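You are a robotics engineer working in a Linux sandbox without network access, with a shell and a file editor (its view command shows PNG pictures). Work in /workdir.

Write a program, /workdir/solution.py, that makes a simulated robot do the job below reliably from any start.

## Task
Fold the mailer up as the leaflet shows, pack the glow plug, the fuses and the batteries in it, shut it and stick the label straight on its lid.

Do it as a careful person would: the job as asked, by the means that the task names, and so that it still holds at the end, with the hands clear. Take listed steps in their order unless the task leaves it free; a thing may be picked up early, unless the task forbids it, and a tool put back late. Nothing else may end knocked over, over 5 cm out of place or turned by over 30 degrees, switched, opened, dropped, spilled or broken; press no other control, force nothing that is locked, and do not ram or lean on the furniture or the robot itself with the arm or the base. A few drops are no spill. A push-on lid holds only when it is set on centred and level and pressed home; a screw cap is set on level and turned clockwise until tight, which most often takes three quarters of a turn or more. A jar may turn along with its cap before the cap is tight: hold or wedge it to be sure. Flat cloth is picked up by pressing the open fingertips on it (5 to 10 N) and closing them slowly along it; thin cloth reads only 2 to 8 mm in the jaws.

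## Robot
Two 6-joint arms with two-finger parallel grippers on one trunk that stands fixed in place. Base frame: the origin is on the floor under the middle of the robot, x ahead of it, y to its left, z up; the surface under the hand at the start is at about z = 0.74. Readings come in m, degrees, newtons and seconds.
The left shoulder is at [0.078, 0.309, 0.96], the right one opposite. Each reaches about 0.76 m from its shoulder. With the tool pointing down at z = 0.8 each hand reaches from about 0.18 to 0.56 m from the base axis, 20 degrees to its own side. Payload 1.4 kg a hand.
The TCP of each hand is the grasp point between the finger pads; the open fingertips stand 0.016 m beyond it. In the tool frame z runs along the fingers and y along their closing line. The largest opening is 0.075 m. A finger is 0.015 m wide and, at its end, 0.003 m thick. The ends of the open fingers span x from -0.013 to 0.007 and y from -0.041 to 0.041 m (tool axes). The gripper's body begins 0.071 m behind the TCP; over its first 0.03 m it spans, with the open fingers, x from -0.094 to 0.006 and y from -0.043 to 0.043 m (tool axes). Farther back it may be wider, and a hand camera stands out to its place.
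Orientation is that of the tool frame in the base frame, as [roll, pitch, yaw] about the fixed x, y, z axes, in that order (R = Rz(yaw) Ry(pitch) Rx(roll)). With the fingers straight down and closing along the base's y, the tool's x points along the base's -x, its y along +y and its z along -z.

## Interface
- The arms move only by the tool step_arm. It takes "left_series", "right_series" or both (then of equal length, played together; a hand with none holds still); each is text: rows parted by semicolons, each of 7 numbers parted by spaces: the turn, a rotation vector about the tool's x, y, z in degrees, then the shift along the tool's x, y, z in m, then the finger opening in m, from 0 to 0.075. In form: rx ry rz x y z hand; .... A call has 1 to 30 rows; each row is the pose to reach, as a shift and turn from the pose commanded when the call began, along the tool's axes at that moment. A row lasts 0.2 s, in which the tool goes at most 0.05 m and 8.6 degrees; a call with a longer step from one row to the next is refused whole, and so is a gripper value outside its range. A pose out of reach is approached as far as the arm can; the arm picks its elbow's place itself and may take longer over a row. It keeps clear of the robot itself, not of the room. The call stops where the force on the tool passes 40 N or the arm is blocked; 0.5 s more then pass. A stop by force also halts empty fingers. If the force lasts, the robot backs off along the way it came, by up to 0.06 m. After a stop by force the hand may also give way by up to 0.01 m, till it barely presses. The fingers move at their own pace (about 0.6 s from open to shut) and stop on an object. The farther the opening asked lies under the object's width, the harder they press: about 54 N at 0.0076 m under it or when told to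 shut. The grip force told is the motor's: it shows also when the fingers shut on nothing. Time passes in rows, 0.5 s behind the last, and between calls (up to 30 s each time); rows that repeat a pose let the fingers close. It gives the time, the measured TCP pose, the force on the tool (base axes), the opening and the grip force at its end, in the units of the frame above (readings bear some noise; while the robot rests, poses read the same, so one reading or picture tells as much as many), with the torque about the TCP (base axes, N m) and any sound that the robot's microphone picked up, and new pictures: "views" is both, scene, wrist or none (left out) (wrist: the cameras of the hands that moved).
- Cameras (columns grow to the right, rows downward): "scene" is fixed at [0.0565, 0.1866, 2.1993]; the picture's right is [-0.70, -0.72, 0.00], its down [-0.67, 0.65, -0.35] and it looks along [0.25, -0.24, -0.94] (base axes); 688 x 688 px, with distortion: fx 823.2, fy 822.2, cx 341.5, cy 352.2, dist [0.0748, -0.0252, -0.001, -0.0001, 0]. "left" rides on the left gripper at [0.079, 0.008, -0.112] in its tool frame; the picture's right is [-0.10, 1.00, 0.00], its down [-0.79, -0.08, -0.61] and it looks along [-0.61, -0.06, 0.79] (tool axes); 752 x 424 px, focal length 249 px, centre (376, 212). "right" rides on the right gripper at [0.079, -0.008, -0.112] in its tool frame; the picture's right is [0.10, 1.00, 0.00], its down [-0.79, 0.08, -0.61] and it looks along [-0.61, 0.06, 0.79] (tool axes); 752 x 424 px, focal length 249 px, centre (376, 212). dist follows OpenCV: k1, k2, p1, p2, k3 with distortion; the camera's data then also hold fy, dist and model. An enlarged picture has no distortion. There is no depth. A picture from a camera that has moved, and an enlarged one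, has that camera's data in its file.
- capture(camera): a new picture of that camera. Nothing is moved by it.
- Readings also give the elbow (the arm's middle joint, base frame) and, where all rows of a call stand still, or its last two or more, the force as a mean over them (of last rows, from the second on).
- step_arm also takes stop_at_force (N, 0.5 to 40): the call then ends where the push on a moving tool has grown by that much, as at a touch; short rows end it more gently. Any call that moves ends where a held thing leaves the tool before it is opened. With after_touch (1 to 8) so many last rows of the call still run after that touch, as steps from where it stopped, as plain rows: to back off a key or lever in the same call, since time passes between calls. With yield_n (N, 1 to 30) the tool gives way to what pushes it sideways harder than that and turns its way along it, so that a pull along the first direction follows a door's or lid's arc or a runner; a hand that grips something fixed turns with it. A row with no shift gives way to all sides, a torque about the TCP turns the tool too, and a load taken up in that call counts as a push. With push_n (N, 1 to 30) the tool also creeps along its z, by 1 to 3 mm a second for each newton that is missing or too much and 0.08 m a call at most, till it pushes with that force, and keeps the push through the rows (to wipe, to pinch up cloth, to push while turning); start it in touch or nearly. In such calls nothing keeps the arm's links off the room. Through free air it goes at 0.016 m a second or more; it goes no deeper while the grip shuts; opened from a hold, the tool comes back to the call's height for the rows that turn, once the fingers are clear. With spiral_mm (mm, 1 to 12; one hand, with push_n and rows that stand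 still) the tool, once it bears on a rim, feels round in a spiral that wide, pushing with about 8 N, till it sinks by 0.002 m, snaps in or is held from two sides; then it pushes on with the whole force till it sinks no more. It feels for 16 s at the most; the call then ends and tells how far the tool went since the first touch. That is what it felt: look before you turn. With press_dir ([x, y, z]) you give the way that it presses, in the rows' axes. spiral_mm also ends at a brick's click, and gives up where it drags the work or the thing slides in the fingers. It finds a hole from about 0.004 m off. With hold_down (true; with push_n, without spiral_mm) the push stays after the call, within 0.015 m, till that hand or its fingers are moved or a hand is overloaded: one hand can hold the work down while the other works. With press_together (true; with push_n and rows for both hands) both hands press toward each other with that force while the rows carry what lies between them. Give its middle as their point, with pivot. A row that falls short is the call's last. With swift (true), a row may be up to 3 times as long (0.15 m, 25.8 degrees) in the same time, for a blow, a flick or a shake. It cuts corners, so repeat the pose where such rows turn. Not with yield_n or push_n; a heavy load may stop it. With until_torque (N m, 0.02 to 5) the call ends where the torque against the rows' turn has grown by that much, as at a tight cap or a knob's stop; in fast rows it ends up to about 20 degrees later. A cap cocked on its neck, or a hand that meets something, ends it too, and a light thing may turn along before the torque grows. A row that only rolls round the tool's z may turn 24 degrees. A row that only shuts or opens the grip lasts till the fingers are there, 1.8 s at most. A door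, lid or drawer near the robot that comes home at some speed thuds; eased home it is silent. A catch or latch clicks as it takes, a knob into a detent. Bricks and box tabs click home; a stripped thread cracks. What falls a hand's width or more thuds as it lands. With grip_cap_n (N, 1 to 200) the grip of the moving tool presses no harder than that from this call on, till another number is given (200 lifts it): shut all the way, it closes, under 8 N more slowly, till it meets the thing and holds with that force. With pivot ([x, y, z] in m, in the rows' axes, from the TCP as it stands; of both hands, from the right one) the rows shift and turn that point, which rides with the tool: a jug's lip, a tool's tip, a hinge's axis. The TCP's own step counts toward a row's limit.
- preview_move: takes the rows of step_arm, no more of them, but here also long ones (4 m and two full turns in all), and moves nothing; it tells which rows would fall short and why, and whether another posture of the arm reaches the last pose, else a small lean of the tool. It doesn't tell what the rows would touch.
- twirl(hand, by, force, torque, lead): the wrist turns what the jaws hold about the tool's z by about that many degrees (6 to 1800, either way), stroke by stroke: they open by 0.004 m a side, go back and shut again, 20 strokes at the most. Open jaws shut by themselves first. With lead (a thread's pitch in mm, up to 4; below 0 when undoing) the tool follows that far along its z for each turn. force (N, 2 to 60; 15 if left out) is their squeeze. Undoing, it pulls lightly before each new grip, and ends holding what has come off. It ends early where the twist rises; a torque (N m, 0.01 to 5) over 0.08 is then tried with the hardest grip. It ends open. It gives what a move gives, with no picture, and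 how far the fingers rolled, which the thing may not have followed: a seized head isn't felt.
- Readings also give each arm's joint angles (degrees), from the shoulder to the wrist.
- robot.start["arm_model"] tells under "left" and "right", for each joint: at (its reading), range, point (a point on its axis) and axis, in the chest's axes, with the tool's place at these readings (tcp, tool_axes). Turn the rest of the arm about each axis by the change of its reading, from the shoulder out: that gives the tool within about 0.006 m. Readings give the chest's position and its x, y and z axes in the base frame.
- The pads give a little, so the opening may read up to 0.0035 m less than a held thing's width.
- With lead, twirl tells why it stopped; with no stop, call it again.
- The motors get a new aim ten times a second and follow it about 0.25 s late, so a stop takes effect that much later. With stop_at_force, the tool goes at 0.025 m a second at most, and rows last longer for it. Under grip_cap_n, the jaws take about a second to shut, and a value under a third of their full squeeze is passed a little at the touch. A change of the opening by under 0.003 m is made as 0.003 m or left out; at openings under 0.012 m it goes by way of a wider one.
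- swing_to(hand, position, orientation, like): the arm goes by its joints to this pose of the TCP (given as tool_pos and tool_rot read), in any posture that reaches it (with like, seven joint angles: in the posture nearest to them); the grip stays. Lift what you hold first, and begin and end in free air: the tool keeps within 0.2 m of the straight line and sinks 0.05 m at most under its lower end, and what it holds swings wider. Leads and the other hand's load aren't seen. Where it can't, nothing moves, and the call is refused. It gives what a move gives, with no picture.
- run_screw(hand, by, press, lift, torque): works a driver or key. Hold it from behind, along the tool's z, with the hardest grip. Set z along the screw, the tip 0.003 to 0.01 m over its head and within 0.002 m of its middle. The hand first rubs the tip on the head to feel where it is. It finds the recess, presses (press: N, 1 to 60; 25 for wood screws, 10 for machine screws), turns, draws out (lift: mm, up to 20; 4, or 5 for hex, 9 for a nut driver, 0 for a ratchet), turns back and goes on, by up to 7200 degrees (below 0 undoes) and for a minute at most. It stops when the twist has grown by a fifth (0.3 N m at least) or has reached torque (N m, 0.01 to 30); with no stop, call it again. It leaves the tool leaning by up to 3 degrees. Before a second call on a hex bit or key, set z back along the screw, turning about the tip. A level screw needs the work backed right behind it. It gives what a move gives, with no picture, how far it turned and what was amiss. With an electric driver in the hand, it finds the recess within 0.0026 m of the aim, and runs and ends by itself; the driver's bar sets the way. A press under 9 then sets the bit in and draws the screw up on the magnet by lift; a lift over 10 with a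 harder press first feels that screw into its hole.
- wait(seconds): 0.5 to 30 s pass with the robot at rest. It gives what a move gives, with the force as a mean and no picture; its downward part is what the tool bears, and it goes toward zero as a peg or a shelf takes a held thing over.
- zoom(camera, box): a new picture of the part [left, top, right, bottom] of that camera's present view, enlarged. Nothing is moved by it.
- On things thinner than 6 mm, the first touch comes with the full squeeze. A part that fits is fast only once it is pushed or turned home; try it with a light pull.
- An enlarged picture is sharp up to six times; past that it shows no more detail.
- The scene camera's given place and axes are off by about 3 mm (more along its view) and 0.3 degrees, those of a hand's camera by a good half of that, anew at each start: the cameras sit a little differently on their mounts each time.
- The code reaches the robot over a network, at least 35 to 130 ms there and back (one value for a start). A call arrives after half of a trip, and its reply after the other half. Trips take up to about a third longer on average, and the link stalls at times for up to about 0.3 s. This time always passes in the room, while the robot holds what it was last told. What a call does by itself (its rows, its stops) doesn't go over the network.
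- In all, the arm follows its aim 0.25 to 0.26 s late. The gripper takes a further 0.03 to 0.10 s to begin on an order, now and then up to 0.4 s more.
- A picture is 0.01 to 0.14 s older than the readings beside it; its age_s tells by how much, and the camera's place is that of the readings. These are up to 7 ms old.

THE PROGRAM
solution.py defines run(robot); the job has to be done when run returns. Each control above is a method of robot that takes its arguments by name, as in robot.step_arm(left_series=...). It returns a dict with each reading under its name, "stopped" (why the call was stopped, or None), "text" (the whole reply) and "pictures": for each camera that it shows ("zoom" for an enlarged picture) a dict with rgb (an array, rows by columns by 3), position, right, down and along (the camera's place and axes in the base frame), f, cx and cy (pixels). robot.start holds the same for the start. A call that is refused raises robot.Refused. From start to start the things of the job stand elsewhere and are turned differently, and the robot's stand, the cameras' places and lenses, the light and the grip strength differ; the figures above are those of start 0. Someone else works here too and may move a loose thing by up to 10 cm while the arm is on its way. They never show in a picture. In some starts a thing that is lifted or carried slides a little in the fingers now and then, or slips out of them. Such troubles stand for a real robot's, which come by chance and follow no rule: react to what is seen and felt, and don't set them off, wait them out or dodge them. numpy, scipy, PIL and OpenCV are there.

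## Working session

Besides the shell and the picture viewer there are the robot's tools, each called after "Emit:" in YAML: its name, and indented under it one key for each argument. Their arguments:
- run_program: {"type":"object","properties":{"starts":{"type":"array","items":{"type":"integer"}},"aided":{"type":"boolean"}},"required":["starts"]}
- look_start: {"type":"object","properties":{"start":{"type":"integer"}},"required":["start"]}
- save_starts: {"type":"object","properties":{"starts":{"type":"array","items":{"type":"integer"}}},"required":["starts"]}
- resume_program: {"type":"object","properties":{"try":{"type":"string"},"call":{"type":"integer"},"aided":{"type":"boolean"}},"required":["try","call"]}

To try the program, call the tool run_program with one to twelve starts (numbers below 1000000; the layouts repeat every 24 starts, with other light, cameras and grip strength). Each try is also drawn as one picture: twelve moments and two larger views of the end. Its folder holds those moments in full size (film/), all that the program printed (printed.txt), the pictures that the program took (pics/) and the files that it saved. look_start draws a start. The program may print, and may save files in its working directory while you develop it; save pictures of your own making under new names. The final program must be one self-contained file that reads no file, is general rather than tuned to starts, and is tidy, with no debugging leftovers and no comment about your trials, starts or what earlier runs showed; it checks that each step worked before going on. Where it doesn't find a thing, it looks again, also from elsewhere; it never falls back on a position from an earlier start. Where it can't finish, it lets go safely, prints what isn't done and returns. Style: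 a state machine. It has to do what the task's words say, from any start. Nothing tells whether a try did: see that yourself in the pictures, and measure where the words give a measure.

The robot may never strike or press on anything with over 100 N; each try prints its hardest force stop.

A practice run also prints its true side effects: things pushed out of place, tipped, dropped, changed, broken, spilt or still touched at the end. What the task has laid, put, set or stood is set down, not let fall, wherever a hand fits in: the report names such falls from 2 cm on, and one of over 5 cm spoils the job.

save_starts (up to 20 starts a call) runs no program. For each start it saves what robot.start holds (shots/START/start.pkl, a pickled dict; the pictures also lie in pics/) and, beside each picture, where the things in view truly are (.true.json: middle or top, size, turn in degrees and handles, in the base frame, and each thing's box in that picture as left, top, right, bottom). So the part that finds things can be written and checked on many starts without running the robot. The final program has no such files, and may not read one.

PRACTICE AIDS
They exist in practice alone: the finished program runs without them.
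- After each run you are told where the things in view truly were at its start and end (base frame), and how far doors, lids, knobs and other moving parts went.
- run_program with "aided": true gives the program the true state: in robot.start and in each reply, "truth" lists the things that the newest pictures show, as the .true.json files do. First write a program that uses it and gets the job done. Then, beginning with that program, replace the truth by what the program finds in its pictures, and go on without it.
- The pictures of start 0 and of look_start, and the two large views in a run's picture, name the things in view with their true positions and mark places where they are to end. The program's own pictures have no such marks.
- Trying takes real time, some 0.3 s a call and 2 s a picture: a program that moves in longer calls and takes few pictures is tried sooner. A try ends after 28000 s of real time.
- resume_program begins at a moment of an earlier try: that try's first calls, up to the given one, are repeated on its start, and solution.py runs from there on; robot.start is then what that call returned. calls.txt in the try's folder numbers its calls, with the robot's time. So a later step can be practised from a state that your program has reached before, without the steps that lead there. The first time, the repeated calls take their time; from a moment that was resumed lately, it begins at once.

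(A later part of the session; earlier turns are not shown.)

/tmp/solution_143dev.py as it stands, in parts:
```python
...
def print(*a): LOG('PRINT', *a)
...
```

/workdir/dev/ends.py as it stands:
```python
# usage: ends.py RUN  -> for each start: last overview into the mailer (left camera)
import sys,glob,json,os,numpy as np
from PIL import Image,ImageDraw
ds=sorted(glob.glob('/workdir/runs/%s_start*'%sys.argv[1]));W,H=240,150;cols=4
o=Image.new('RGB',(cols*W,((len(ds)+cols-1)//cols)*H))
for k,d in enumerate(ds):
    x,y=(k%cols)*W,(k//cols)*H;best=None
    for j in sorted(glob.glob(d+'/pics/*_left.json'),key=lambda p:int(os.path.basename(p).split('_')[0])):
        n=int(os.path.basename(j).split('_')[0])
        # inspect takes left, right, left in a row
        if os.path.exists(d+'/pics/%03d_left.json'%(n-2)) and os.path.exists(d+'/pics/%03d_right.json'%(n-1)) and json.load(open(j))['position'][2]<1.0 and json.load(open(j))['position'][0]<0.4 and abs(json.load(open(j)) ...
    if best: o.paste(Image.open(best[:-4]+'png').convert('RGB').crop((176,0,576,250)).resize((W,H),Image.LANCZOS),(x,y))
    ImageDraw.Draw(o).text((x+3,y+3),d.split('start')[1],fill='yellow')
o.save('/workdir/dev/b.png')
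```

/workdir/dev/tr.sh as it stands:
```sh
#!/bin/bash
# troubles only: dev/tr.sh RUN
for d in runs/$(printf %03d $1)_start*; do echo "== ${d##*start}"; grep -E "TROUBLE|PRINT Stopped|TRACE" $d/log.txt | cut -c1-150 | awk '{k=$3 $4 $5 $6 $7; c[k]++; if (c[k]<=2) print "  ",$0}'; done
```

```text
truly, at the start (base frame, m): mailer middle [0.488, 0.048, 0.741], turned 88.0 degrees; glow plug middle [0.277, 0.226, 0.749], turned -159.0 degrees; mailer inside top [0.484, 0.048, 0.743], turned 88.0 degrees; fuses middle [0.302, 0.39, 0.748], turned -84.0 degrees; batteries middle [0.366, 0.423, 0.748], turned -70.0 degrees; label middle [0.478, -0.397, 0.815], turned -104.0 degrees; mailer right lid wing middle [0.322, 0.158, 0.741], turned to 0.0 degrees (shut 90.0, open 0.0); mailer right back ear middle [0.408, 0.166, 0.741], turned to 0.0 degrees (shut 90.0, open 0.0); mailer right inner wall middle [0.496, 0.234, 0.741], turned to 0.0 degrees (shut 90.0, open 0.0); mailer right wall top middle [0.494, 0.202, 0.741], turned to 0.0 degrees (shut 90.0, open 0.0); mailer right outer wall middle [0.493, 0.17, 0.741], turned to -0.0 degrees (shut 90.0, open 0.0); label feeder middle [0.517, -0.407, 0.777], turned -104.0 degrees; mailer lid middle [0.318, 0.055, 0.741], turned to -0.0 degrees (shut 90.0, open 0.0); mailer tuck flap middle [0.238, 0.058, 0.741], turned to -0.0 degrees (shut 90.0, open 0.0); mailer back wall middle [0.402, 0.051, 0.741], turned to -0.0 degrees (shut 90.0, open 0.0); mailer right front ear middle [0.577, 0.159, 0.741], turned to -0.0 degrees (shut 90.0, open 0.0)
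truly, at the end (base frame, m): label middle [0.422, 0.003, 0.799], turned -90.0 degrees; mailer left wall top middle [0.42, 0.093, 0.799], turned to 92.7 degrees (shut 90.0, open 0.0); mailer right wall top middle [0.42, -0.088, 0.8], turned to 81.4 degrees (shut 90.0, open 0.0); mailer left outer wall middle [0.421, 0.096, 0.771], turned to 89.5 degrees (shut 90.0, open 0.0); label feeder middle [0.517, -0.407, 0.777], turned -104.0 degrees; mailer right outer wall middle [0.42, -0.091, 0.771], turned to 89.6 degrees (shut 90.0, open 0.0); mailer left inner wall middle [0.42, 0.089, 0.771], turned to 86.6 degrees (shut 90.0, open 0.0); mailer right inner wall middle [0.42, -0.084, 0.772], turned to 97.8 degrees (shut 90.0, open 0.0); mailer left lid wing middle [0.421, 0.08, 0.776], turned to 100.7 degrees (shut 90.0, open 0.0); mailer front wall middle [0.363, 0.003, 0.77], turned to 89.4 degrees (shut 90.0, open 0.0); mailer tuck flap middle [0.367, 0.003, 0.769], turned to 88.0 degrees (shut 90.0, open 0.0); mailer lid middle [0.421, 0.002, 0.797], turned to 91.5 degrees (shut 90.0, open 0.0); mailer back wall middle [0.476, 0.002, 0.771], turned to 90.9 degrees (shut 90.0, open 0.0)
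truly, parts that move: mailer right lid wing turns from 90 (shut) to 0 (open) degrees: 0 at the start, 0 to 172 on the way, 99.9 at the end; mailer right back ear turns from 90 (shut) to 0 (open) degrees: 0 at the start, 0 to 135.7 on the way, 89.5 at the end; mailer right inner wall turns from 90 (shut) to 0 (open) degrees: 0 at the start, -0.8 to 106.1 on the way, 97.8 at the end; mailer right wall top turns from 90 (shut) to 0 (open) degrees: 0 at the start, 0 to 98.4 on the way, 81.4 at the end; mailer right outer wall turns from 90 (shut) to 0 (open) degrees: -0 at the start, -0 to 90.5 on the way, 89.6 at the end; mailer lid turns from 90 (shut) to 0 (open) degrees: -0 at the start, -10.8 to 91.5 on the way, 91.5 at the end; mailer tuck flap turns from 90 (shut) to 0 (open) degrees: -0 at the start, -0 to 115.7 on the way, 88 at the end; mailer back wall turns from 90 (shut) to 0 (open) degrees: -0 at the start, -0 to 133.5 on the way, 90.9 at the end

start 1051: the program ran to its end; ended at 1399 s after 954 calls; force stops 0; side effects: none; picture: runs/145_start1051/film.png
truly, at the start (base frame, m): mailer middle [0.417, -0.001, 0.741], turned -123.0 degrees; glow plug middle [0.359, 0.457, 0.749], turned -142.0 degrees; mailer inside top [0.42, -0.003, 0.743], turned -123.0 degrees; fuses middle [0.342, 0.332, 0.748], turned 22.0 degrees; batteries middle [0.631, 0.27, 0.748], turned 143.0 degrees; label middle [0.596, -0.271, 0.815], turned -122.0 degrees; mailer left front ear middle [0.408, 0.141, 0.741], turned to -0.0 degrees (shut 90.0, open 0.0); mailer front wall middle [0.345, 0.046, 0.741], turned to 0.0 degrees (shut 90.0, open 0.0); mailer left outer wall middle [0.483, 0.102, 0.741], turned to -0.0 degrees (shut 90.0,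 open 0.0); mailer left wall top middle [0.501, 0.129, 0.741], turned to 0.0 degrees (shut 90.0, open 0.0); mailer left inner wall middle [0.518, 0.156, 0.741], turned to 0.0 degrees (shut 90.0, open 0.0); mailer right inner wall middle [0.316, -0.157, 0.741], turned to 0.0 degrees (shut 90.0, open 0.0); mailer right front ear middle [0.284, -0.051, 0.741], turned to -0.0 degrees (shut 90.0, open 0.0); mailer left back ear middle [0.55, 0.05, 0.741], turned to 0.0 degrees (shut 90.0, open 0.0); mailer right wall top middle [0.333, -0.131, 0.741], turned to 0.0 degrees (shut 90.0, open 0.0); mailer back wall middle [0.489, -0.047, 0.741], turned to -0.0 degrees (shut 90.0, open 0.0)
truly, at the end (base frame, m): mailer middle [0.41, -0.015, 0.741], turned -91.0 degrees; label middle [0.41, -0.013, 0.799], turned -90.0 degrees; mailer left wall top middle [0.411, 0.076, 0.8], turned to 82.0 degrees (shut 90.0, open 0.0); mailer right wall top middle [0.409, -0.105, 0.8], turned to 80.3 degrees (shut 90.0, open 0.0); mailer left outer wall middle [0.411, 0.079, 0.771], turned to 89.6 degrees (shut 90.0, open 0.0); mailer right outer wall middle [0.409, -0.108, 0.771], turned to 89.6 degrees (shut 90.0, open 0.0); mailer left inner wall middle [0.411, 0.072, 0.772], turned to 97.2 degrees (shut 90.0, open 0.0); mailer right inner wall middle [0.409, -0.101, 0.772], turned to 98.9 degrees (shut 90.0, open 0.0); mailer front wall middle [0.353, -0.014, 0.77], turned to 89.4 degrees (shut 90.0, open 0.0); mailer tuck flap middle [0.356, -0.014, 0.769], turned to 88.0 degrees (shut 90.0, open 0.0); mailer lid middle [0.411, -0.015, 0.797], turned to 91.5 degrees (shut 90.0, open 0.0); label feeder middle [0.631, -0.293, 0.777], turned -122.0 degrees; mailer back wall middle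 [0.466, -0.015, 0.771], turned to 90.9 degrees (shut 90.0, open 0.0)
truly, parts that move: mailer left front ear turns from 90 (shut) to 0 (open) degrees: -0 at the start, -4.3 to 153.5 on the way, 89.5 at the end; mailer front wall turns from 90 (shut) to 0 (open) degrees: 0 at the start, 0 to 136.8 on the way, 89.4 at the end; mailer left outer wall turns from 90 (shut) to 0 (open) degrees: -0 at the start, -0 to 90.5 on the way, 89.6 at the end; mailer left wall top turns from 90 (shut) to 0 (open) degrees: 0 at the start, -0.1 to 99.5 on the way, 82 at the end; mailer left inner wall turns from 90 (shut) to 0 (open) degrees: 0 at the start, -1.6 to 105.4 on the way, 97.2 at the end; mailer right inner wall turns from 90 (shut) to 0 (open) degrees: 0 at the start, 0 to 107.3 on the way, 98.9 at the end; mailer right front ear turns from 90 (shut) to 0 (open) degrees: -0 at the start, -4.3 to 142 on the way, 89.5 at the end; mailer left back ear turns from 90 (shut) to 0 (open) degrees: 0 at the start, -0.1 to 153 on the way, 89.5 at the end

start 1052: the program ran to its end; ended at 1468 s after 985 calls; force stops 0; side effects: none; picture: runs/145_start1052/film.png
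truly, at the start (base frame, m): mailer middle [0.43, 0.029, 0.741], turned 169.0 degrees; glow plug middle [0.342, 0.237, 0.749], turned 74.0 degrees; mailer inside top [0.43, 0.025, 0.743], turned 169.0 degrees; fuses middle [0.62, 0.158, 0.748], turned -116.0 degrees; batteries middle [0.474, 0.239, 0.748], turned -46.0 degrees; label middle [0.425, -0.518, 0.815], turned -54.0 degrees; mailer right lid wing middle [0.297, -0.119, 0.741], turned to 0.0 degrees (shut 90.0, open 0.0); mailer right front ear middle [0.333, 0.133, 0.741], turned to -0.0 degrees (shut 90.0, open 0.0); mailer right back ear middle [0.302, -0.032, 0.741], turned to 0.0 degrees (shut 90.0, open 0.0); mailer lid middle [0.398, -0.138, 0.741], turned to -0.0 degrees (shut 90.0, open 0.0); mailer front wall middle [0.446, 0.112, 0.741], turned to 0.0 degrees (shut 90.0, open 0.0); mailer back wall middle [0.414, -0.056, 0.741], turned to -0.0 degrees (shut 90.0, open 0.0); mailer tuck flap middle [0.383, -0.217, 0.741], turned to -0.0 degrees (shut 90.0, open 0.0); mailer right outer wall middle [0.31, 0.052, 0.741], turned to -0.0 degrees (shut 90.0, open 0.0); mailer right wall top middle [0.278, 0.058, 0.741], turned to -0.0 degrees (shut 90.0, open 0.0); mailer right inner wall middle [0.247, 0.064, 0.741], turned to -0.0 degrees (shut 90.0, open 0.0)
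truly, at the end (base frame, m): mailer middle [0.435, -0.161, 0.741], turned -90.0 degrees; label middle [0.433, -0.158, 0.799], turned -90.0 degrees; label feeder middle [0.459, -0.494, 0.777], turned -54.0 degrees; mailer right wall top middle [0.435, -0.251, 0.8], turned to 81.0 degrees (shut 90.0, open 0.0); mailer right outer wall middle [0.435, -0.255, 0.771], turned to 89.6 degrees (shut 90.0, open 0.0); mailer left wall top middle [0.435, -0.071, 0.799], turned to 93.3 degrees (shut 90.0, open 0.0); mailer right inner wall middle [0.435, -0.247, 0.772], turned to 98.2 degrees (shut 90.0, open 0.0); mailer left outer wall middle [0.435, -0.068, 0.771], turned to 89.5 degrees (shut 90.0, open 0.0); mailer left inner wall middle [0.435, -0.075, 0.771], turned to 85.9 degrees (shut 90.0, open 0.0); mailer left lid wing middle [0.435, -0.082, 0.776], turned to 99.2 degrees (shut 90.0, open 0.0); mailer front wall middle [0.378, -0.161, 0.77], turned to 89.4 degrees (shut 90.0, open 0.0); mailer tuck flap middle [0.381, -0.161, 0.769], turned to 88.0 degrees (shut 90.0, open 0.0); mailer lid middle [0.435, -0.161, 0.797], turned to 91.5 degrees (shut 90.0, open 0.0); mailer back wall middle [0.491, -0.161, 0.771], turned to 90.9 degrees (shut 90.0, open 0.0)
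truly, parts that move: mailer right lid wing turns from 90 (shut) to 0 (open) degrees: 0 at the start, 0 to 172 on the way, 98.6 at the end; mailer right front ear turns from 90 (shut) to 0 (open) degrees: -0 at the start, -1.3 to 153.5 on the way, 89.5 at the end; mailer right back ear turns from 90 (shut) to 0 (open) degrees: 0 at the start, 0 to 139.9 on the way, 89.5 at the end; mailer lid turns from 90 (shut) to 0 (open) degrees: -0 at the start, -10.1 to 91.5 on the way, 91.5 at the end; mailer front wall turns from 90 (shut) to 0 (open) degrees: 0 at the start, 0 to 134.9 on the way, 89.4 at the end; mailer back wall turns from 90 (shut) to 0 (open) degrees: -0 at the start, -0 to 134.1 on the way, 90.9 at the end; mailer tuck flap turns from 90 (shut) to 0 (open) degrees: -0 at the start, -0 to 107.5 on the way, 88 at the end; mailer right outer wall turns from 90 (shut) to 0 (open) degrees: -0 at the start, -0 to 90.4 on the way, 89.6 at the end

start 1053: the program ran to its end; ended at 1187 s after 787 calls; force stops 0; side effects: none; picture: runs/145_start1053/film.png
truly, at the start (base frame, m): mailer middle [0.479, 0.113, 0.741], turned 30.0 degrees; glow plug middle [0.571, 0.367, 0.749], turned -19.0 degrees; mailer inside top [0.477, 0.117, 0.743], turned 30.0 degrees; fuses middle [0.349, 0.496, 0.748], turned 96.0 degrees; batteries middle [0.561, 0.467, 0.748], turned -168.0 degrees; label middle [0.654, -0.166, 0.815], turned -102.0 degrees; mailer left inner wall middle [0.318, 0.019, 0.741], turned to 0.0 degrees (shut 90.0, open 0.0); mailer left wall top middle [0.345, 0.035, 0.741], turned to -0.0 degrees (shut 90.0, open 0.0); mailer left outer wall middle [0.373, 0.052, 0.741], turned to -0.0 degrees (shut 90.0, open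 0.0); mailer left back ear middle [0.337, 0.128, 0.741], turned to 0.0 degrees (shut 90.0, open 0.0); mailer left lid wing middle [0.304, 0.208, 0.741], turned to 0.0 degrees (shut 90.0, open 0.0); mailer tuck flap middle [0.353, 0.329, 0.741], turned to -0.0 degrees (shut 90.0, open 0.0); mailer left front ear middle [0.422, -0.017, 0.741], turned to -0.0 degrees (shut 90.0, open 0.0); mailer lid middle [0.393, 0.26, 0.741], turned to -0.0 degrees (shut 90.0, open 0.0); mailer back wall middle [0.436, 0.187, 0.741], turned to -0.0 degrees (shut 90.0, open 0.0); mailer right lid wing middle [0.482, 0.313, 0.741], turned to 0.0 degrees (shut 90.0, open 0.0)
truly, at the end (base frame, m): label middle [0.408, -0.017, 0.799], turned -88.0 degrees; mailer left wall top middle [0.403, 0.072, 0.8], turned to 86.4 degrees (shut 90.0, open 0.0); mailer right wall top middle [0.408, -0.109, 0.8], turned to 84.2 degrees (shut 90.0, open 0.0); mailer left outer wall middle [0.403, 0.075, 0.771], turned to 89.5 degrees (shut 90.0, open 0.0); mailer right outer wall middle [0.408, -0.112, 0.771], turned to 89.5 degrees (shut 90.0, open 0.0); mailer left inner wall middle [0.403, 0.068, 0.771], turned to 92.9 degrees (shut 90.0, open 0.0); mailer right inner wall middle [0.408, -0.105, 0.772], turned to 95.0 degrees (shut 90.0, open 0.0); mailer left lid wing middle [0.404, 0.06, 0.776], turned to 99.0 degrees (shut 90.0, open 0.0); mailer front wall middle [0.349, -0.02, 0.77], turned to 89.4 degrees (shut 90.0, open 0.0); mailer tuck flap middle [0.352, -0.02, 0.769], turned to 88.0 degrees (shut 90.0, open 0.0); mailer lid middle [0.406, -0.018, 0.797], turned to 91.5 degrees (shut 90.0, open 0.0); mailer back wall middle [0.462, -0.017, 0.771], turned to 90.9 degrees (shut 90.0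, open 0.0)
truly, parts that move: mailer left inner wall turns from 90 (shut) to 0 (open) degrees: 0 at the start, -1.6 to 107.2 on the way, 92.9 at the end; mailer left wall top turns from 90 (shut) to 0 (open) degrees: -0 at the start, -0 to 99.4 on the way, 86.4 at the end; mailer left outer wall turns from 90 (shut) to 0 (open) degrees: -0 at the start, -0 to 90.5 on the way, 89.5 at the end; mailer left back ear turns from 90 (shut) to 0 (open) degrees: 0 at the start, 0 to 141.8 on the way, 89.5 at the end; mailer left lid wing turns from 90 (shut) to 0 (open) degrees: 0 at the start, 0 to 172 on the way, 99 at the end; mailer tuck flap turns from 90 (shut) to 0 (open) degrees: -0 at the start, -0 to 110.9 on the way, 88 at the end; mailer left front ear turns from 90 (shut) to 0 (open) degrees: -0 at the start, -12.6 to 166.7 on the way, 89.5 at the end; mailer lid turns from 90 (shut) to 0 (open) degrees: -0 at the start, -9.4 to 91.5 on the way, 91.5 at the end

start 1054: the program ran to its end; ended at 1330 s after 870 calls; force stops 0; side effects: none; picture: runs/145_start1054/film.png
truly, at the start (base frame, m): mailer middle [0.377, -0.014, 0.741], turned -98.0 degrees; glow plug middle [0.358, 0.307, 0.749], turned 74.0 degrees; mailer inside top [0.381, -0.014, 0.743], turned -98.0 degrees; fuses middle [0.653, 0.159, 0.748], turned 16.0 degrees; batteries middle [0.53, 0.198, 0.748], turned 45.0 degrees; label middle [0.433, -0.455, 0.815], turned -56.0 degrees; mailer left inner wall middle [0.404, 0.171, 0.741], turned to 0.0 degrees (shut 90.0, open 0.0); mailer right front ear middle [0.277, -0.115, 0.741], turned to -0.0 degrees (shut 90.0, open 0.0); mailer right outer wall middle [0.359, -0.135, 0.741], turned to -0.0 degrees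 (shut 90.0, open 0.0); mailer left wall top middle [0.399, 0.139, 0.741], turned to 0.0 degrees (shut 90.0, open 0.0); mailer right wall top middle [0.354, -0.167, 0.741], turned to 0.0 degrees (shut 90.0, open 0.0); mailer left outer wall middle [0.395, 0.107, 0.741], turned to -0.0 degrees (shut 90.0, open 0.0); mailer left front ear middle [0.31, 0.112, 0.741], turned to -0.0 degrees (shut 90.0, open 0.0); mailer right inner wall middle [0.349, -0.198, 0.741], turned to 0.0 degrees (shut 90.0, open 0.0); mailer front wall middle [0.292, -0.001, 0.741], turned to 0.0 degrees (shut 90.0, open 0.0); mailer right back ear middle [0.443, -0.14, 0.741], turned to 0.0 degrees (shut 90.0, open 0.0)
truly, at the end (base frame, m): mailer middle [0.438, -0.145, 0.741], turned -88.0 degrees; label middle [0.442, -0.143, 0.799], turned -88.0 degrees; label feeder middle [0.467, -0.432, 0.777], turned -56.0 degrees; mailer right wall top middle [0.44, -0.235, 0.8], turned to 80.2 degrees (shut 90.0, open 0.0); mailer right outer wall middle [0.44, -0.238, 0.771], turned to 89.6 degrees (shut 90.0, open 0.0); mailer right inner wall middle [0.44, -0.231, 0.772], turned to 98.9 degrees (shut 90.0, open 0.0); mailer left wall top middle [0.435, -0.055, 0.799], turned to 92.9 degrees (shut 90.0, open 0.0); mailer left outer wall middle [0.435, -0.051, 0.771], turned to 89.5 degrees (shut 90.0, open 0.0); mailer left inner wall middle [0.435, -0.058, 0.771], turned to 86.3 degrees (shut 90.0, open 0.0); mailer front wall middle [0.381, -0.146, 0.77], turned to 89.4 degrees (shut 90.0, open 0.0); mailer tuck flap middle [0.384, -0.146, 0.769], turned to 88.0 degrees (shut 90.0, open 0.0); mailer lid middle [0.438, -0.145, 0.797], turned to 91.5 degrees (shut 90.0, open 0.0); mailer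 back wall middle [0.494, -0.143, 0.771], turned to 90.9 degrees (shut 90.0, open 0.0)
truly, parts that move: mailer left inner wall turns from 90 (shut) to 0 (open) degrees: 0 at the start, -1.3 to 106.9 on the way, 86.3 at the end; mailer right front ear turns from 90 (shut) to 0 (open) degrees: -0 at the start, -3.4 to 149.4 on the way, 89.5 at the end; mailer right outer wall turns from 90 (shut) to 0 (open) degrees: -0 at the start, -0 to 90.4 on the way, 89.6 at the end; mailer left wall top turns from 90 (shut) to 0 (open) degrees: 0 at the start, 0 to 99.6 on the way, 92.9 at the end; mailer right wall top turns from 90 (shut) to 0 (open) degrees: 0 at the start, -0.1 to 99.7 on the way, 80.2 at the end; mailer left outer wall turns from 90 (shut) to 0 (open) degrees: -0 at the start, -0 to 90.5 on the way, 89.5 at the end; mailer left front ear turns from 90 (shut) to 0 (open) degrees: -0 at the start, -3.4 to 160.9 on the way, 89.5 at the end; mailer right inner wall turns from 90 (shut) to 0 (open) degrees: 0 at the start, -1.2 to 109.4 on the way, 98.9 at the end

start 1055: the program ran to its end; ended at 1340 s after 854 calls; force stops 0; side effects: none; picture: runs/145_start1055/film.png
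truly, at the start (base frame, m): mailer middle [0.461, -0.016, 0.741], turned -80.0 degrees; glow plug middle [0.603, 0.339, 0.749], turned 98.0 degrees; mailer inside top [0.465, -0.015, 0.743], turned -80.0 degrees; fuses middle [0.688, 0.2, 0.748], turned -101.0 degrees; batteries middle [0.609, 0.213, 0.748], turned -153.0 degrees; label middle [0.613, -0.315, 0.815], turned -99.0 degrees; mailer left inner wall middle [0.43, 0.168, 0.741], turned to 0.0 degrees (shut 90.0, open 0.0); mailer right front ear middle [0.397, -0.143, 0.741], turned to -0.0 degrees (shut 90.0, open 0.0); mailer left wall top middle [0.435, 0.137, 0.741], turned to 0.0 degrees (shut 90.0, open 0.0); mailer left front ear middle [0.359, 0.083, 0.741], turned to -0.0 degrees (shut 90.0, open 0.0); mailer front wall middle [0.377, -0.03, 0.741], turned to 0.0 degrees (shut 90.0, open 0.0); mailer left outer wall middle [0.441, 0.105, 0.741], turned to -0.0 degrees (shut 90.0, open 0.0); mailer right outer wall middle [0.481, -0.137, 0.741], turned to -0.0 degrees (shut 90.0, open 0.0); mailer right wall top middle [0.487, -0.169, 0.741], turned to 0.0 degrees (shut 90.0, open 0.0); mailer right inner wall middle [0.492, -0.2, 0.741], turned to 0.0 degrees (shut 90.0, open 0.0); mailer left back ear middle [0.525, 0.111, 0.741], turned to 0.0 degrees (shut 90.0, open 0.0)
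truly, at the end (base frame, m): label middle [0.415, -0.007, 0.8], turned -88.0 degrees; mailer right wall top middle [0.414, -0.096, 0.8], turned to 80.2 degrees (shut 90.0, open 0.0); mailer left wall top middle [0.406, 0.085, 0.8], turned to 84.3 degrees (shut 90.0, open 0.0); mailer right outer wall middle [0.414, -0.099, 0.771], turned to 89.6 degrees (shut 90.0, open 0.0); mailer left outer wall middle [0.406, 0.088, 0.771], turned to 89.5 degrees (shut 90.0, open 0.0); mailer right inner wall middle [0.414, -0.092, 0.772], turned to 99.0 degrees (shut 90.0, open 0.0); mailer left inner wall middle [0.406, 0.081, 0.772], turned to 94.9 degrees (shut 90.0, open 0.0); mailer front wall middle [0.353, -0.008, 0.77], turned to 89.4 degrees (shut 90.0, open 0.0); mailer tuck flap middle [0.356, -0.008, 0.769], turned to 88.0 degrees (shut 90.0, open 0.0); mailer lid middle [0.411, -0.006, 0.797], turned to 91.5 degrees (shut 90.0, open 0.0); mailer back wall middle [0.466, -0.003, 0.771], turned to 90.9 degrees (shut 90.0, open 0.0); label feeder middle [0.653, -0.321, 0.777], turned -99.0 degrees
truly, parts that move: mailer left inner wall turns from 90 (shut) to 0 (open) degrees: 0 at the start, -1.6 to 107.3 on the way, 94.9 at the end; mailer right front ear turns from 90 (shut) to 0 (open) degrees: -0 at the start, -3.2 to 146.9 on the way, 89.5 at the end; mailer left wall top turns from 90 (shut) to 0 (open) degrees: 0 at the start, 0 to 99 on the way, 84.3 at the end; mailer left front ear turns from 90 (shut) to 0 (open) degrees: -0 at the start, -3.2 to 161.1 on the way, 89.5 at the end; mailer front wall turns from 90 (shut) to 0 (open) degrees: 0 at the start, 0 to 136.2 on the way, 89.4 at the end; mailer left outer wall turns from 90 (shut) to 0 (open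) degrees: -0 at the start, -0 to 90.5 on the way, 89.5 at the end; mailer right outer wall turns from 90 (shut) to 0 (open) degrees: -0 at the start, -0 to 90.4 on the way, 89.6 at the end; mailer right wall top turns from 90 (shut) to 0 (open) degrees: 0 at the start, 0 to 99.6 on the way, 80.2 at the end
```

```bash
cd /workdir; bash dev/tr.sh 145; cat runs/145_*/printed.txt | wc -c; python3 dev/ends.py 145; grep -H "on lid\| inside " runs/145_*/log.txt | grep -v None | awk -F: '{print $1, $2}' | sed -E 's/runs\/145_start//; s/\/log.txt//; s/np\.//g' | grep "on lid" | cut -c1-110; for f in runs/14[35]_*/log.txt; do grep " inside " $f | tail -1 | sed 's/np\.//g'; done | cut -c8- | sort | uniq -c
```

```text
== 1044
== 1045
   416.3 TROUBLE raise_walls Trouble('stopped in row 8 (left hand): the force on the tool passed its limit at 40 N (the readings are from after the stop)
== 1046
   937.3 TROUBLE move_carton Trouble('stopped in row 15 (left hand): the arm was blocked (hand on something outside); the commanded pose is now the measu
== 1047
   583.8 TROUBLE fold_ears OutOfReach('the left hand cannot reach its place') 
== 1048
== 1049
== 1050
== 1051
== 1052
== 1053
== 1054
== 1055
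0
1044 1375.7   on lid left (array([ 0.3,  5.5, 61.4]), float64(-2.4249280620314395))
1045 1531.1   on lid left (array([-3.1, -2.8, 59.1]), float64(-0.1882037672128078))
1046 1278.5   on lid left (array([-2.6,  4.9, 59.6]), float64(-1.1923000632831575))
1047 1499.2   on lid left (array([-0. ,  0.1, 60.4]), float64(-2.7760151149652454))
1048 1249.7   on lid left (array([-3.9,  3.9, 60.9]), float64(-2.504932330803404))
1049 1343.8   on lid left (array([-1.5, -1.1, 60.4]), float64(-4.134371737919678))
1050 1479.2   on lid left (array([-7.5,  1.5, 61.9]), float64(-3.0771964997691055))
1051 1392.8   on lid left (array([-8. ,  1.1, 60.4]), float64(-2.0241783481069473))
1052 1461.3   on lid left (array([-10.7,  -1. ,  61.1]), float64(-2.275679500065006))
1053 1181.2   on lid left (array([-3.7,  5.2, 59.7]), float64(-1.304772026514827))
1054 1323.7   on lid left (array([-4.4,  6.8, 60. ]), float64(-2.072823971940173))
1055 1333.6   on lid right (array([ 4.9,  0.2, 64.8]), float64(0.6341822641279622))
     19 inside [True_, True_, True_]
      5 nside [True_, True_, True_]
```

View /workdir/runs/145_start1055/film.png

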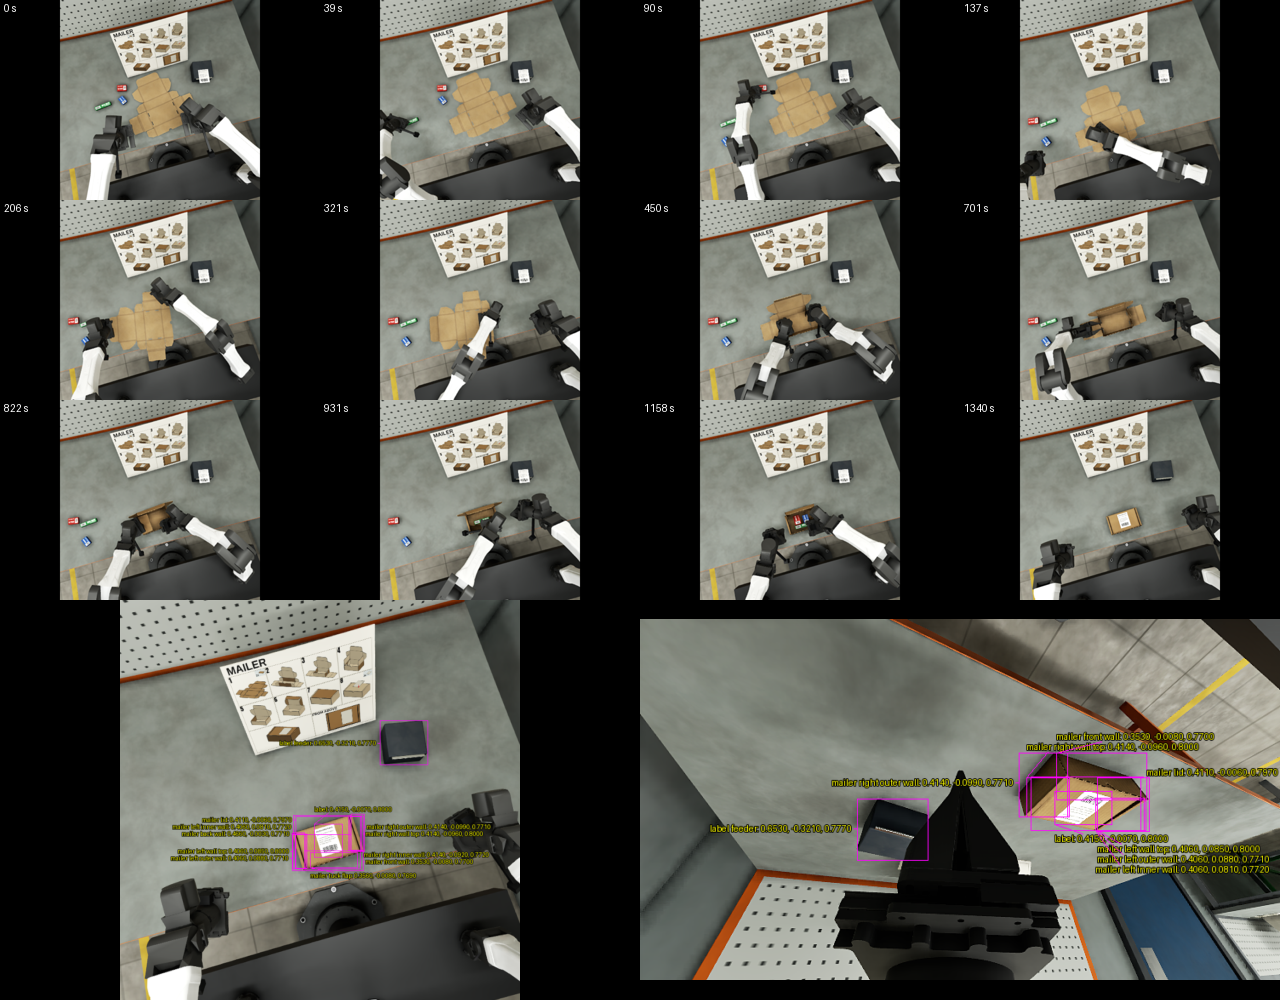

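```bash
cd /workdir && ls runs/145_start1055/pics | tail -8; tail -22 runs/145_start1055/log.txt | cut -c1-200; python3 - <<'EOF'
import glob
from PIL import Image
fs=sorted(glob.glob('runs/145_start1055/pics/*.png'))
print(len(fs),fs[-8:])
EOF
```

```text
908_left.json
908_left.png
909_right.json
909_right.png
912_left.json
912_left.png
913_right.json
913_right.png
1265.0   spot label right (array([ 604.9, -330.9,   79.8]), -100)
1267.8   spot label right (array([ 602.7, -335.7,   79.6]), -100)
1272.4 ('astride', array([  0.6, -17.7,   3.6]), 53.900000000000006, None)
1275.9 ('taken', array([ -2.1, -27. ,   4.9]), 13.6, None)
1277.6 ('shut', array([ -2.3, -25.4,   7.3]), 0.3, None)
1281.4 peeled 0.3 ('peeled', array([ -1.6, -68.1, 103.7]), 0.3, None)
1281.4 -- peel_label | @419,-13,-89 c810
1282.5 -- check_label | @419,-13,-89 c812
1289.7   see77 lr ok 326/23 d-3,-1,-0 li=89() fl=87()
1302.8 laid r [ -0.7 -25.9  69.5] aim [  0.5 -27.3  66.2] F [-0.  -0.2  2.7] |  
1307.9 hold l [-4.6 30.9 64.7] aim [-5.  31.5 65.1] F [-1.5  0.7  8. ] |  
1311.1 -- lay_label | fl=87 @416,-14,-89 c833
1319.0   see78 lr ok 328/20 d-1,1,-0 fl=83()
1323.3 hold r [71.  -5.6 61.6] aim [70.   0.  64.2] F [ 2.8 -1.6 15.4] |  
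1327.0 hold l [ 7.2 29.9 66. ] aim [ 3.  32.  65.1] F [-0.5 -0.9  8.5] |  
1329.4 wiped l [  2.6 -46.1  61.9] aim [  3.  -36.   65.1] F [0.4 3.  6. ] |  
1333.6   see79 lr ok 290/15 d-0,-0,0
1333.6   on lid left None
1333.6   on lid right (array([ 4.9,  0.2, 64.8]), np.float64(0.6341822641279622))
1333.6 -- smooth_label | fl=83 @414,-13,-89 c850
1339.9   see80 lr ok 658/54 d1,-1,-0 li=93()
1339.9 -- finish > done | li=93 @415,-14,-89 c854
179 ['runs/145_start1055/pics/896_left.png', 'runs/145_start1055/pics/897_right.png', 'runs/145_start1055/pics/906_left.png', 'runs/145_start1055/pics/907_right.png', 'runs/145_start1055/pics/908_left.png', 'runs/145_start1055/pics/909_right.png', 'runs/145_start1055/pics/912_left.png', 'runs/145_start1055/pics/913_right.png']
```

View /workdir/dev/b.png

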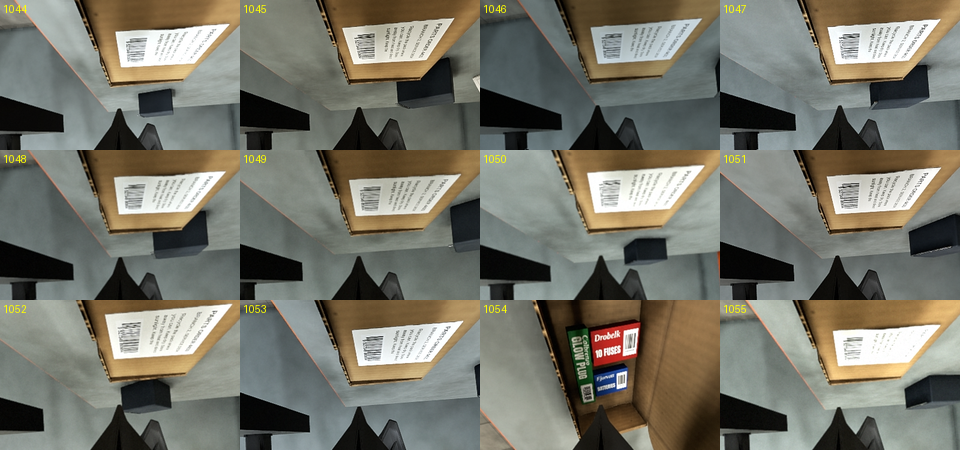

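```bash
cd /workdir && cat dev/ends.py; python3 - <<'EOF'
from PIL import Image
d='runs/145_start1055/pics/'
ims=[Image.open(d+n).convert('RGB') for n in ('908_left.png','909_right.png','912_left.png','913_right.png')]
W=Image.new('RGB',(1504,848))
for i,im in enumerate(ims): W.paste(im,((i%2)*752,(i//2)*424))
W.save('dev/a.png')
EOF
```

```text
# usage: ends.py RUN  -> for each start: last overview into the mailer (left camera)
import sys,glob,json,os,numpy as np
from PIL import Image,ImageDraw
ds=sorted(glob.glob('/workdir/runs/%s_start*'%sys.argv[1]));W,H=240,150;cols=4
o=Image.new('RGB',(cols*W,((len(ds)+cols-1)//cols)*H))
for k,d in enumerate(ds):
    x,y=(k%cols)*W,(k//cols)*H;best=None
    for j in sorted(glob.glob(d+'/pics/*_left.json'),key=lambda p:int(os.path.basename(p).split('_')[0])):
        n=int(os.path.basename(j).split('_')[0])
        # inspect takes left, right, left in a row
        if os.path.exists(d+'/pics/%03d_left.json'%(n-2)) and os.path.exists(d+'/pics/%03d_right.json'%(n-1)) and json.load(open(j))['position'][2]<1.0 and json.load(open(j))['position'][0]<0.4 and abs(json.load(open(j))['position'][1])<0.15: best=j
    if best: o.paste(Image.open(best[:-4]+'png').convert('RGB').crop((176,0,576,250)).resize((W,H),Image.LANCZOS),(x,y))
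    ImageDraw.Draw(o).text((x+3,y+3),d.split('start')[1],fill='yellow')
o.save('/workdir/dev/b.png')
```

View /workdir/dev/a.png

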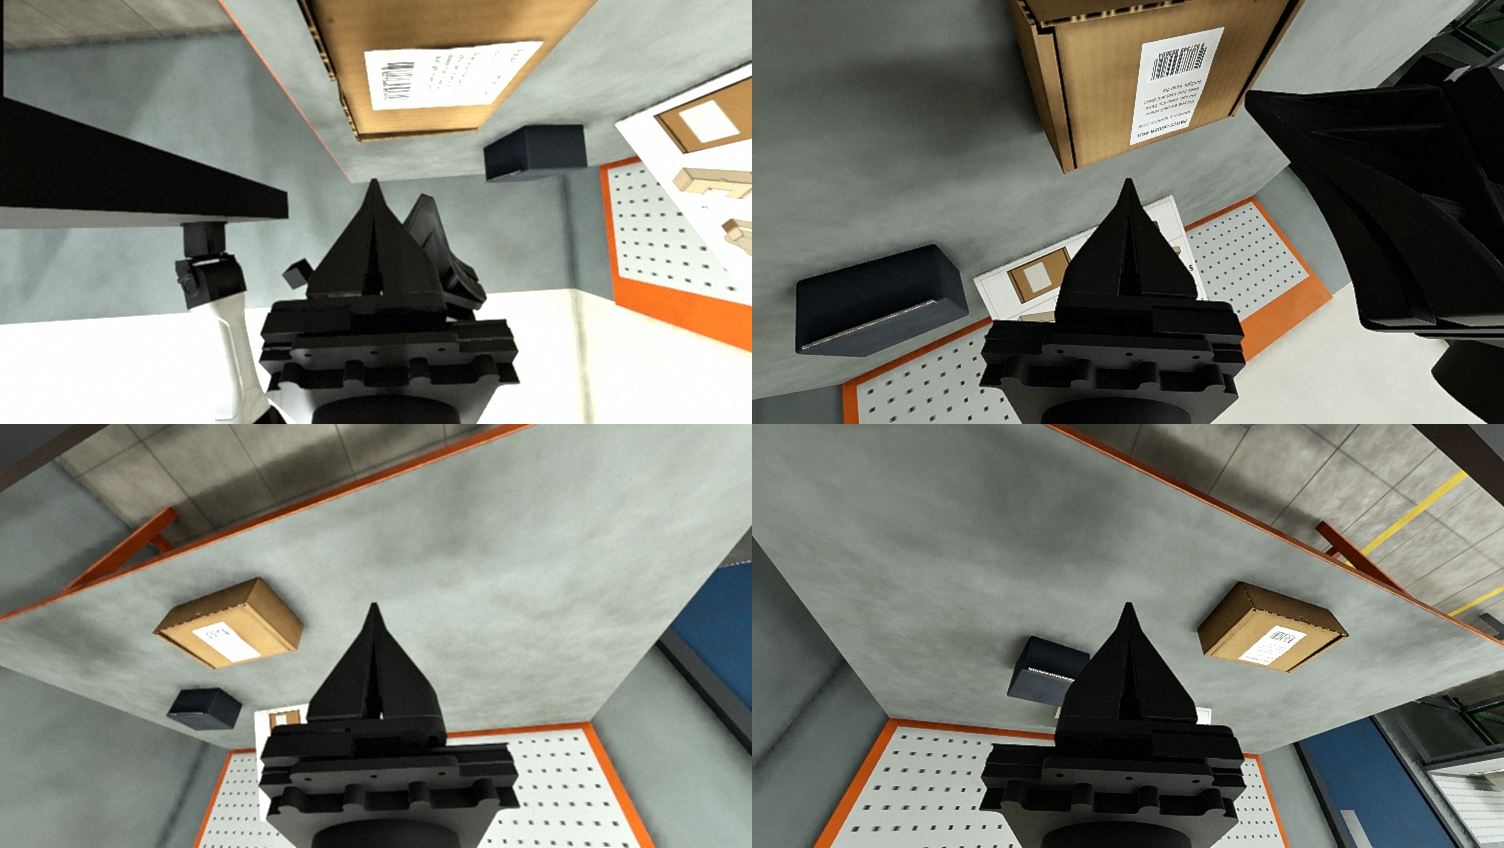

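```bash
cd /workdir && python3 - <<'EOF'
from PIL import Image
import glob
d='runs/145_start1055/pics/'
a=Image.open(d+'908_left.png').convert('RGB').crop((340,20,560,130)).resize((880,440),Image.LANCZOS)
b=Image.open(d+'909_right.png').convert('RGB').crop((360,15,490,155)).resize((409,440),Image.LANCZOS)
c=Image.open(d+'906_left.png').convert('RGB')
W=Image.new('RGB',(1290,440));W.paste(a,(0,0));W.paste(b,(880,0));W.save('dev/a.png')
EOF
grep -H "wiped\| laid " runs/14[35]_*/log.txt | sed -E 's/runs\/14._start//; s/\/log.txt//' | cut -c1-110
```

```text
1032:1457.0 laid r [  0.6 -27.7  67.1] aim [ -0.  -27.3  66.2] F [ 0.6 -0.1  4.1] |  
1032:1482.7 wiped l [  8.2 -45.2  64. ] aim [  3.  -36.   65.1] F [1.9 2.8 5.2] |  
1033:1370.1 laid r [  1.6 -27.6  66.1] aim [  0.5 -27.3  66.2] F [0.2 0.6 2.8] |  
1033:1396.4 wiped l [  2.6 -46.   62.8] aim [  3.  -36.   65.1] F [1.1 2.9 5.4] |  
1034:1450.0 laid r [ -2.4 -28.9  67. ] aim [  0.5 -27.3  66.2] F [ 1.4 -0.4  3.5] |  
1034:1476.6 wiped l [  2.9 -46.9  61.8] aim [  3.  -36.   65.1] F [0.2 3.  5.1] |  
1035:1228.0 laid r [  0.9 -26.6  70.2] aim [  0.5 -27.3  66.2] F [ 0.4 -1.3  3.6] |  
1035:1254.0 wiped l [  4.4 -46.2  63.4] aim [  3.  -36.   65.1] F [0.4 2.  5.9] |  
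1036:1215.1 laid r [ -0.5 -26.   71. ] aim [  0.5 -27.3  66.2] F [1.1 0.1 3.7] |  
1036:1241.6 wiped l [  3.3 -44.5  63.4] aim [  3.  -36.   65.1] F [-0.   2.5  5.9] |  
1037:1215.0 laid r [  2.  -28.7  66.2] aim [  0.5 -27.3  66.2] F [1.4 0.4 3.6] |  
1037:1239.4 wiped l [  5.  -43.6  63.6] aim [  3.  -36.   65.1] F [1.1 2.6 7. ] |  
1038:1415.3 laid r [ -2.7 -26.   70.3] aim [ -0.  -27.3  66.2] F [ 1.2 -0.7  2.1] |  
1038:1442.8 wiped l [  3.2 -45.9  62.3] aim [  3.  -36.   65.1] F [1.  2.6 6. ] |  
1039:1444.0 laid r [ -0.  -27.2  70.7] aim [  0.5 -27.3  66.2] F [ 0.  -1.6  4.2] |  
1039:1469.5 wiped l [  5.1 -45.7  63.2] aim [  3.  -36.   65.1] F [0.9 2.6 6. ] |  
1040:1242.7 laid r [  0.6 -27.4  68.6] aim [  0.5 -27.3  66.2] F [1.1 0.  2.4] |  
1040:1267.3 wiped l [  3.4 -45.3  62.7] aim [  3.  -36.   65.1] F [1.8 2.7 5.9] |  
1041:1453.7 laid r [  0.6 -26.   69.5] aim [  0.5 -27.3  66.2] F [0.2 0.3 3.2] |  
1041:1479.6 wiped l [  4.6 -47.9  63.5] aim [  3.  -36.   65.1] F [0.1 2.4 5. ] |  
1042:1363.0 laid r [ -0.4 -27.3  69.5] aim [ -0.  -27.3  66.2] F [-0.1  0.3  2.5] |  
1042:1389.6 wiped l [  3.9 -45.5  62.6] aim [  3.  -36.   65.1] F [0.8 2.8 4.9] |  
1043:1420.6 laid r [  1.  -24.7  76.3] aim [  1.9 -27.3  66.2] F [ 1.1 -0.8  6.2] |  
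1043:1446.0 wiped l [  3.7 -46.6  62.5] aim [  3.  -36.   65.1] F [1.2 1.4 5. ] |  
1044:1347.1 laid r [  1.3 -25.7  69.6] aim [  0.5 -27.3  66.2] F [ 1.5 -0.2  3.4] |  
1044:1371.7 wiped l [  3.7 -45.1  62.1] aim [  3.  -36.   65.1] F [1.3 3.2 5.4] |  
1045:1500.1 laid r [  0.4 -24.2  77.5] aim [  1.9 -27.3  66.2] F [ 0.5 -0.3  5.6] |  
1045:1526.9 wiped l [  3.9 -45.   61.6] aim [  3.  -36.   65.1] F [1.4 2.4 5.1] |  
1046:1249.2 laid r [ -1.9 -24.9  73.8] aim [  0.5 -27.3  66.2] F [-0.1  0.8  3.2] |  
1046:1274.7 wiped l [  2.4 -46.5  62.4] aim [  3.  -36.   65.1] F [0.6 1.9 5.3] |  
1047:1468.4 laid r [  0.5 -27.4  67.9] aim [  0.5 -27.3  66.2] F [-0.3  1.   2.6] |  
1047:1495.0 wiped l [  5.5 -45.   63.2] aim [  3.  -36.   65.1] F [1.  2.9 5.8] |  
1048:1220.1 laid r [ -0.1 -24.1  72. ] aim [  0.5 -27.3  66.2] F [-0.3  0.1  5.1] |  
1048:1245.8 wiped l [  3.2 -45.7  62.3] aim [  3.  -36.   65.1] F [1.  2.3 5.2] |  
1049:1314.5 laid r [  0.4 -28.7  66.4] aim [  0.5 -27.3  66.2] F [0.9 1.1 3. ] |  
1049:1339.8 wiped l [  5.  -44.4  63.8] aim [  3.  -36.   65.1] F [1.5 2.6 6.2] |  
1050:1449.1 laid r [ -1.1 -24.1  72.8] aim [  0.5 -27.3  66.2] F [ 0.2 -0.6  4.3] |  
1050:1475.2 wiped l [  3.4 -44.2  63.7] aim [  3.  -36.   65.1] F [0.2 2.2 6.1] |  
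1051:1363.1 laid r [ -1.  -26.4  70.2] aim [  0.5 -27.3  66.2] F [-0.1 -0.5  4.9] |  
1051:1388.9 wiped l [  3.2 -46.6  62.7] aim [  3.  -36.   65.1] F [0.3 3.1 6.1] |  
1052:1433.5 laid r [  2.  -28.4  65.2] aim [ -0.  -27.3  66.2] F [1.4 0.1 3. ] |  
1052:1457.3 wiped l [  6.1 -44.6  63.4] aim [  3.  -36.   65.1] F [3.4 2.  6.3] |  
1053:1152.2 laid r [  0.1 -26.2  69.5] aim [  0.5 -27.3  66.2] F [ 1.1 -1.1  3.3] |  
1053:1177.3 wiped l [  1.5 -45.9  61.7] aim [  3.  -36.   65.1] F [1.2 1.5 4.9] |  
1054:1295.3 laid r [ -0.8 -27.1  68.7] aim [ -0.  -27.3  66.2] F [ 0.1 -0.3  4.7] |  
1054:1319.7 wiped l [  5.1 -44.1  62.3] aim [  3.  -36.   65.1] F [2.3 2.1 5.3] |  
1055:1302.8 laid r [ -0.7 -25.9  69.5] aim [  0.5 -27.3  66.2] F [-0.  -0.2  2.7] |  
1055:1329.4 wiped l [  2.6 -46.1  61.9] aim [  3.  -36.   65.1] F [0.4 3.  6. ] |  
```

View /workdir/dev/a.png

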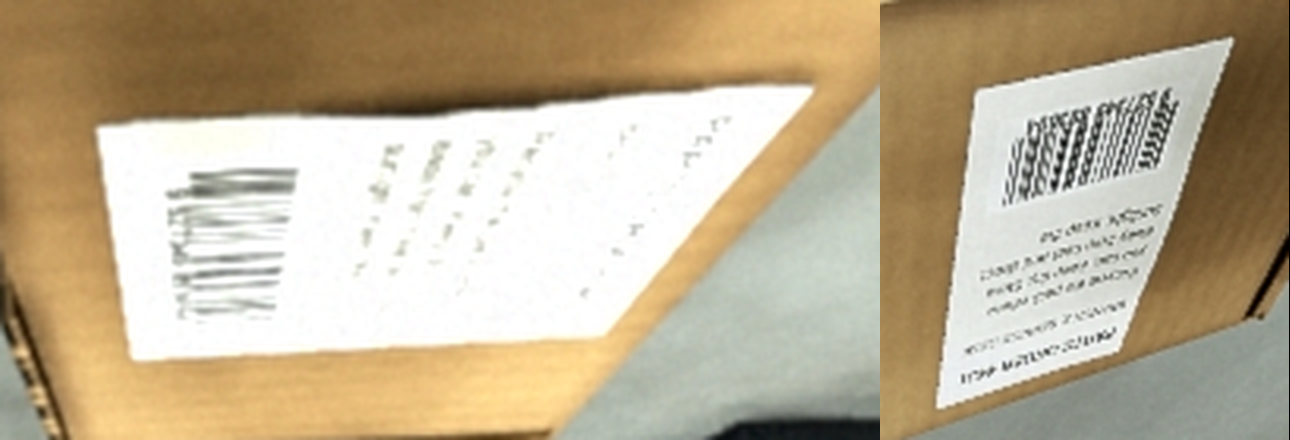

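```bash
cd /workdir && cat > dev/labels.py <<'EOF'
# usage: labels.py RUN... -> the label as the left camera saw it after smoothing
import sys,glob,json,os,numpy as np
from PIL import Image,ImageDraw
ds=[d for r in sys.argv[1:] for d in sorted(glob.glob('/workdir/runs/%s_start*'%r))];W,H=360,170;cols=4
o=Image.new('RGB',(cols*W,((len(ds)+cols-1)//cols)*H))
for k,d in enumerate(ds):
    x,y=(k%cols)*W,(k//cols)*H
    js=sorted(glob.glob(d+'/pics/*_left.json'),key=lambda p:int(os.path.basename(p).split('_')[0]))
    if len(js)>2: o.paste(Image.open(js[-2][:-4]+'png').convert('RGB').crop((330,15,570,128)).resize((W,H),Image.LANCZOS),(x,y))
    ImageDraw.Draw(o).text((x+3,y+3),d.split('start')[1],fill='yellow')
o.save('/workdir/dev/a.png')
EOF
python3 dev/labels.py 143 145
```

```text
(no output)
```

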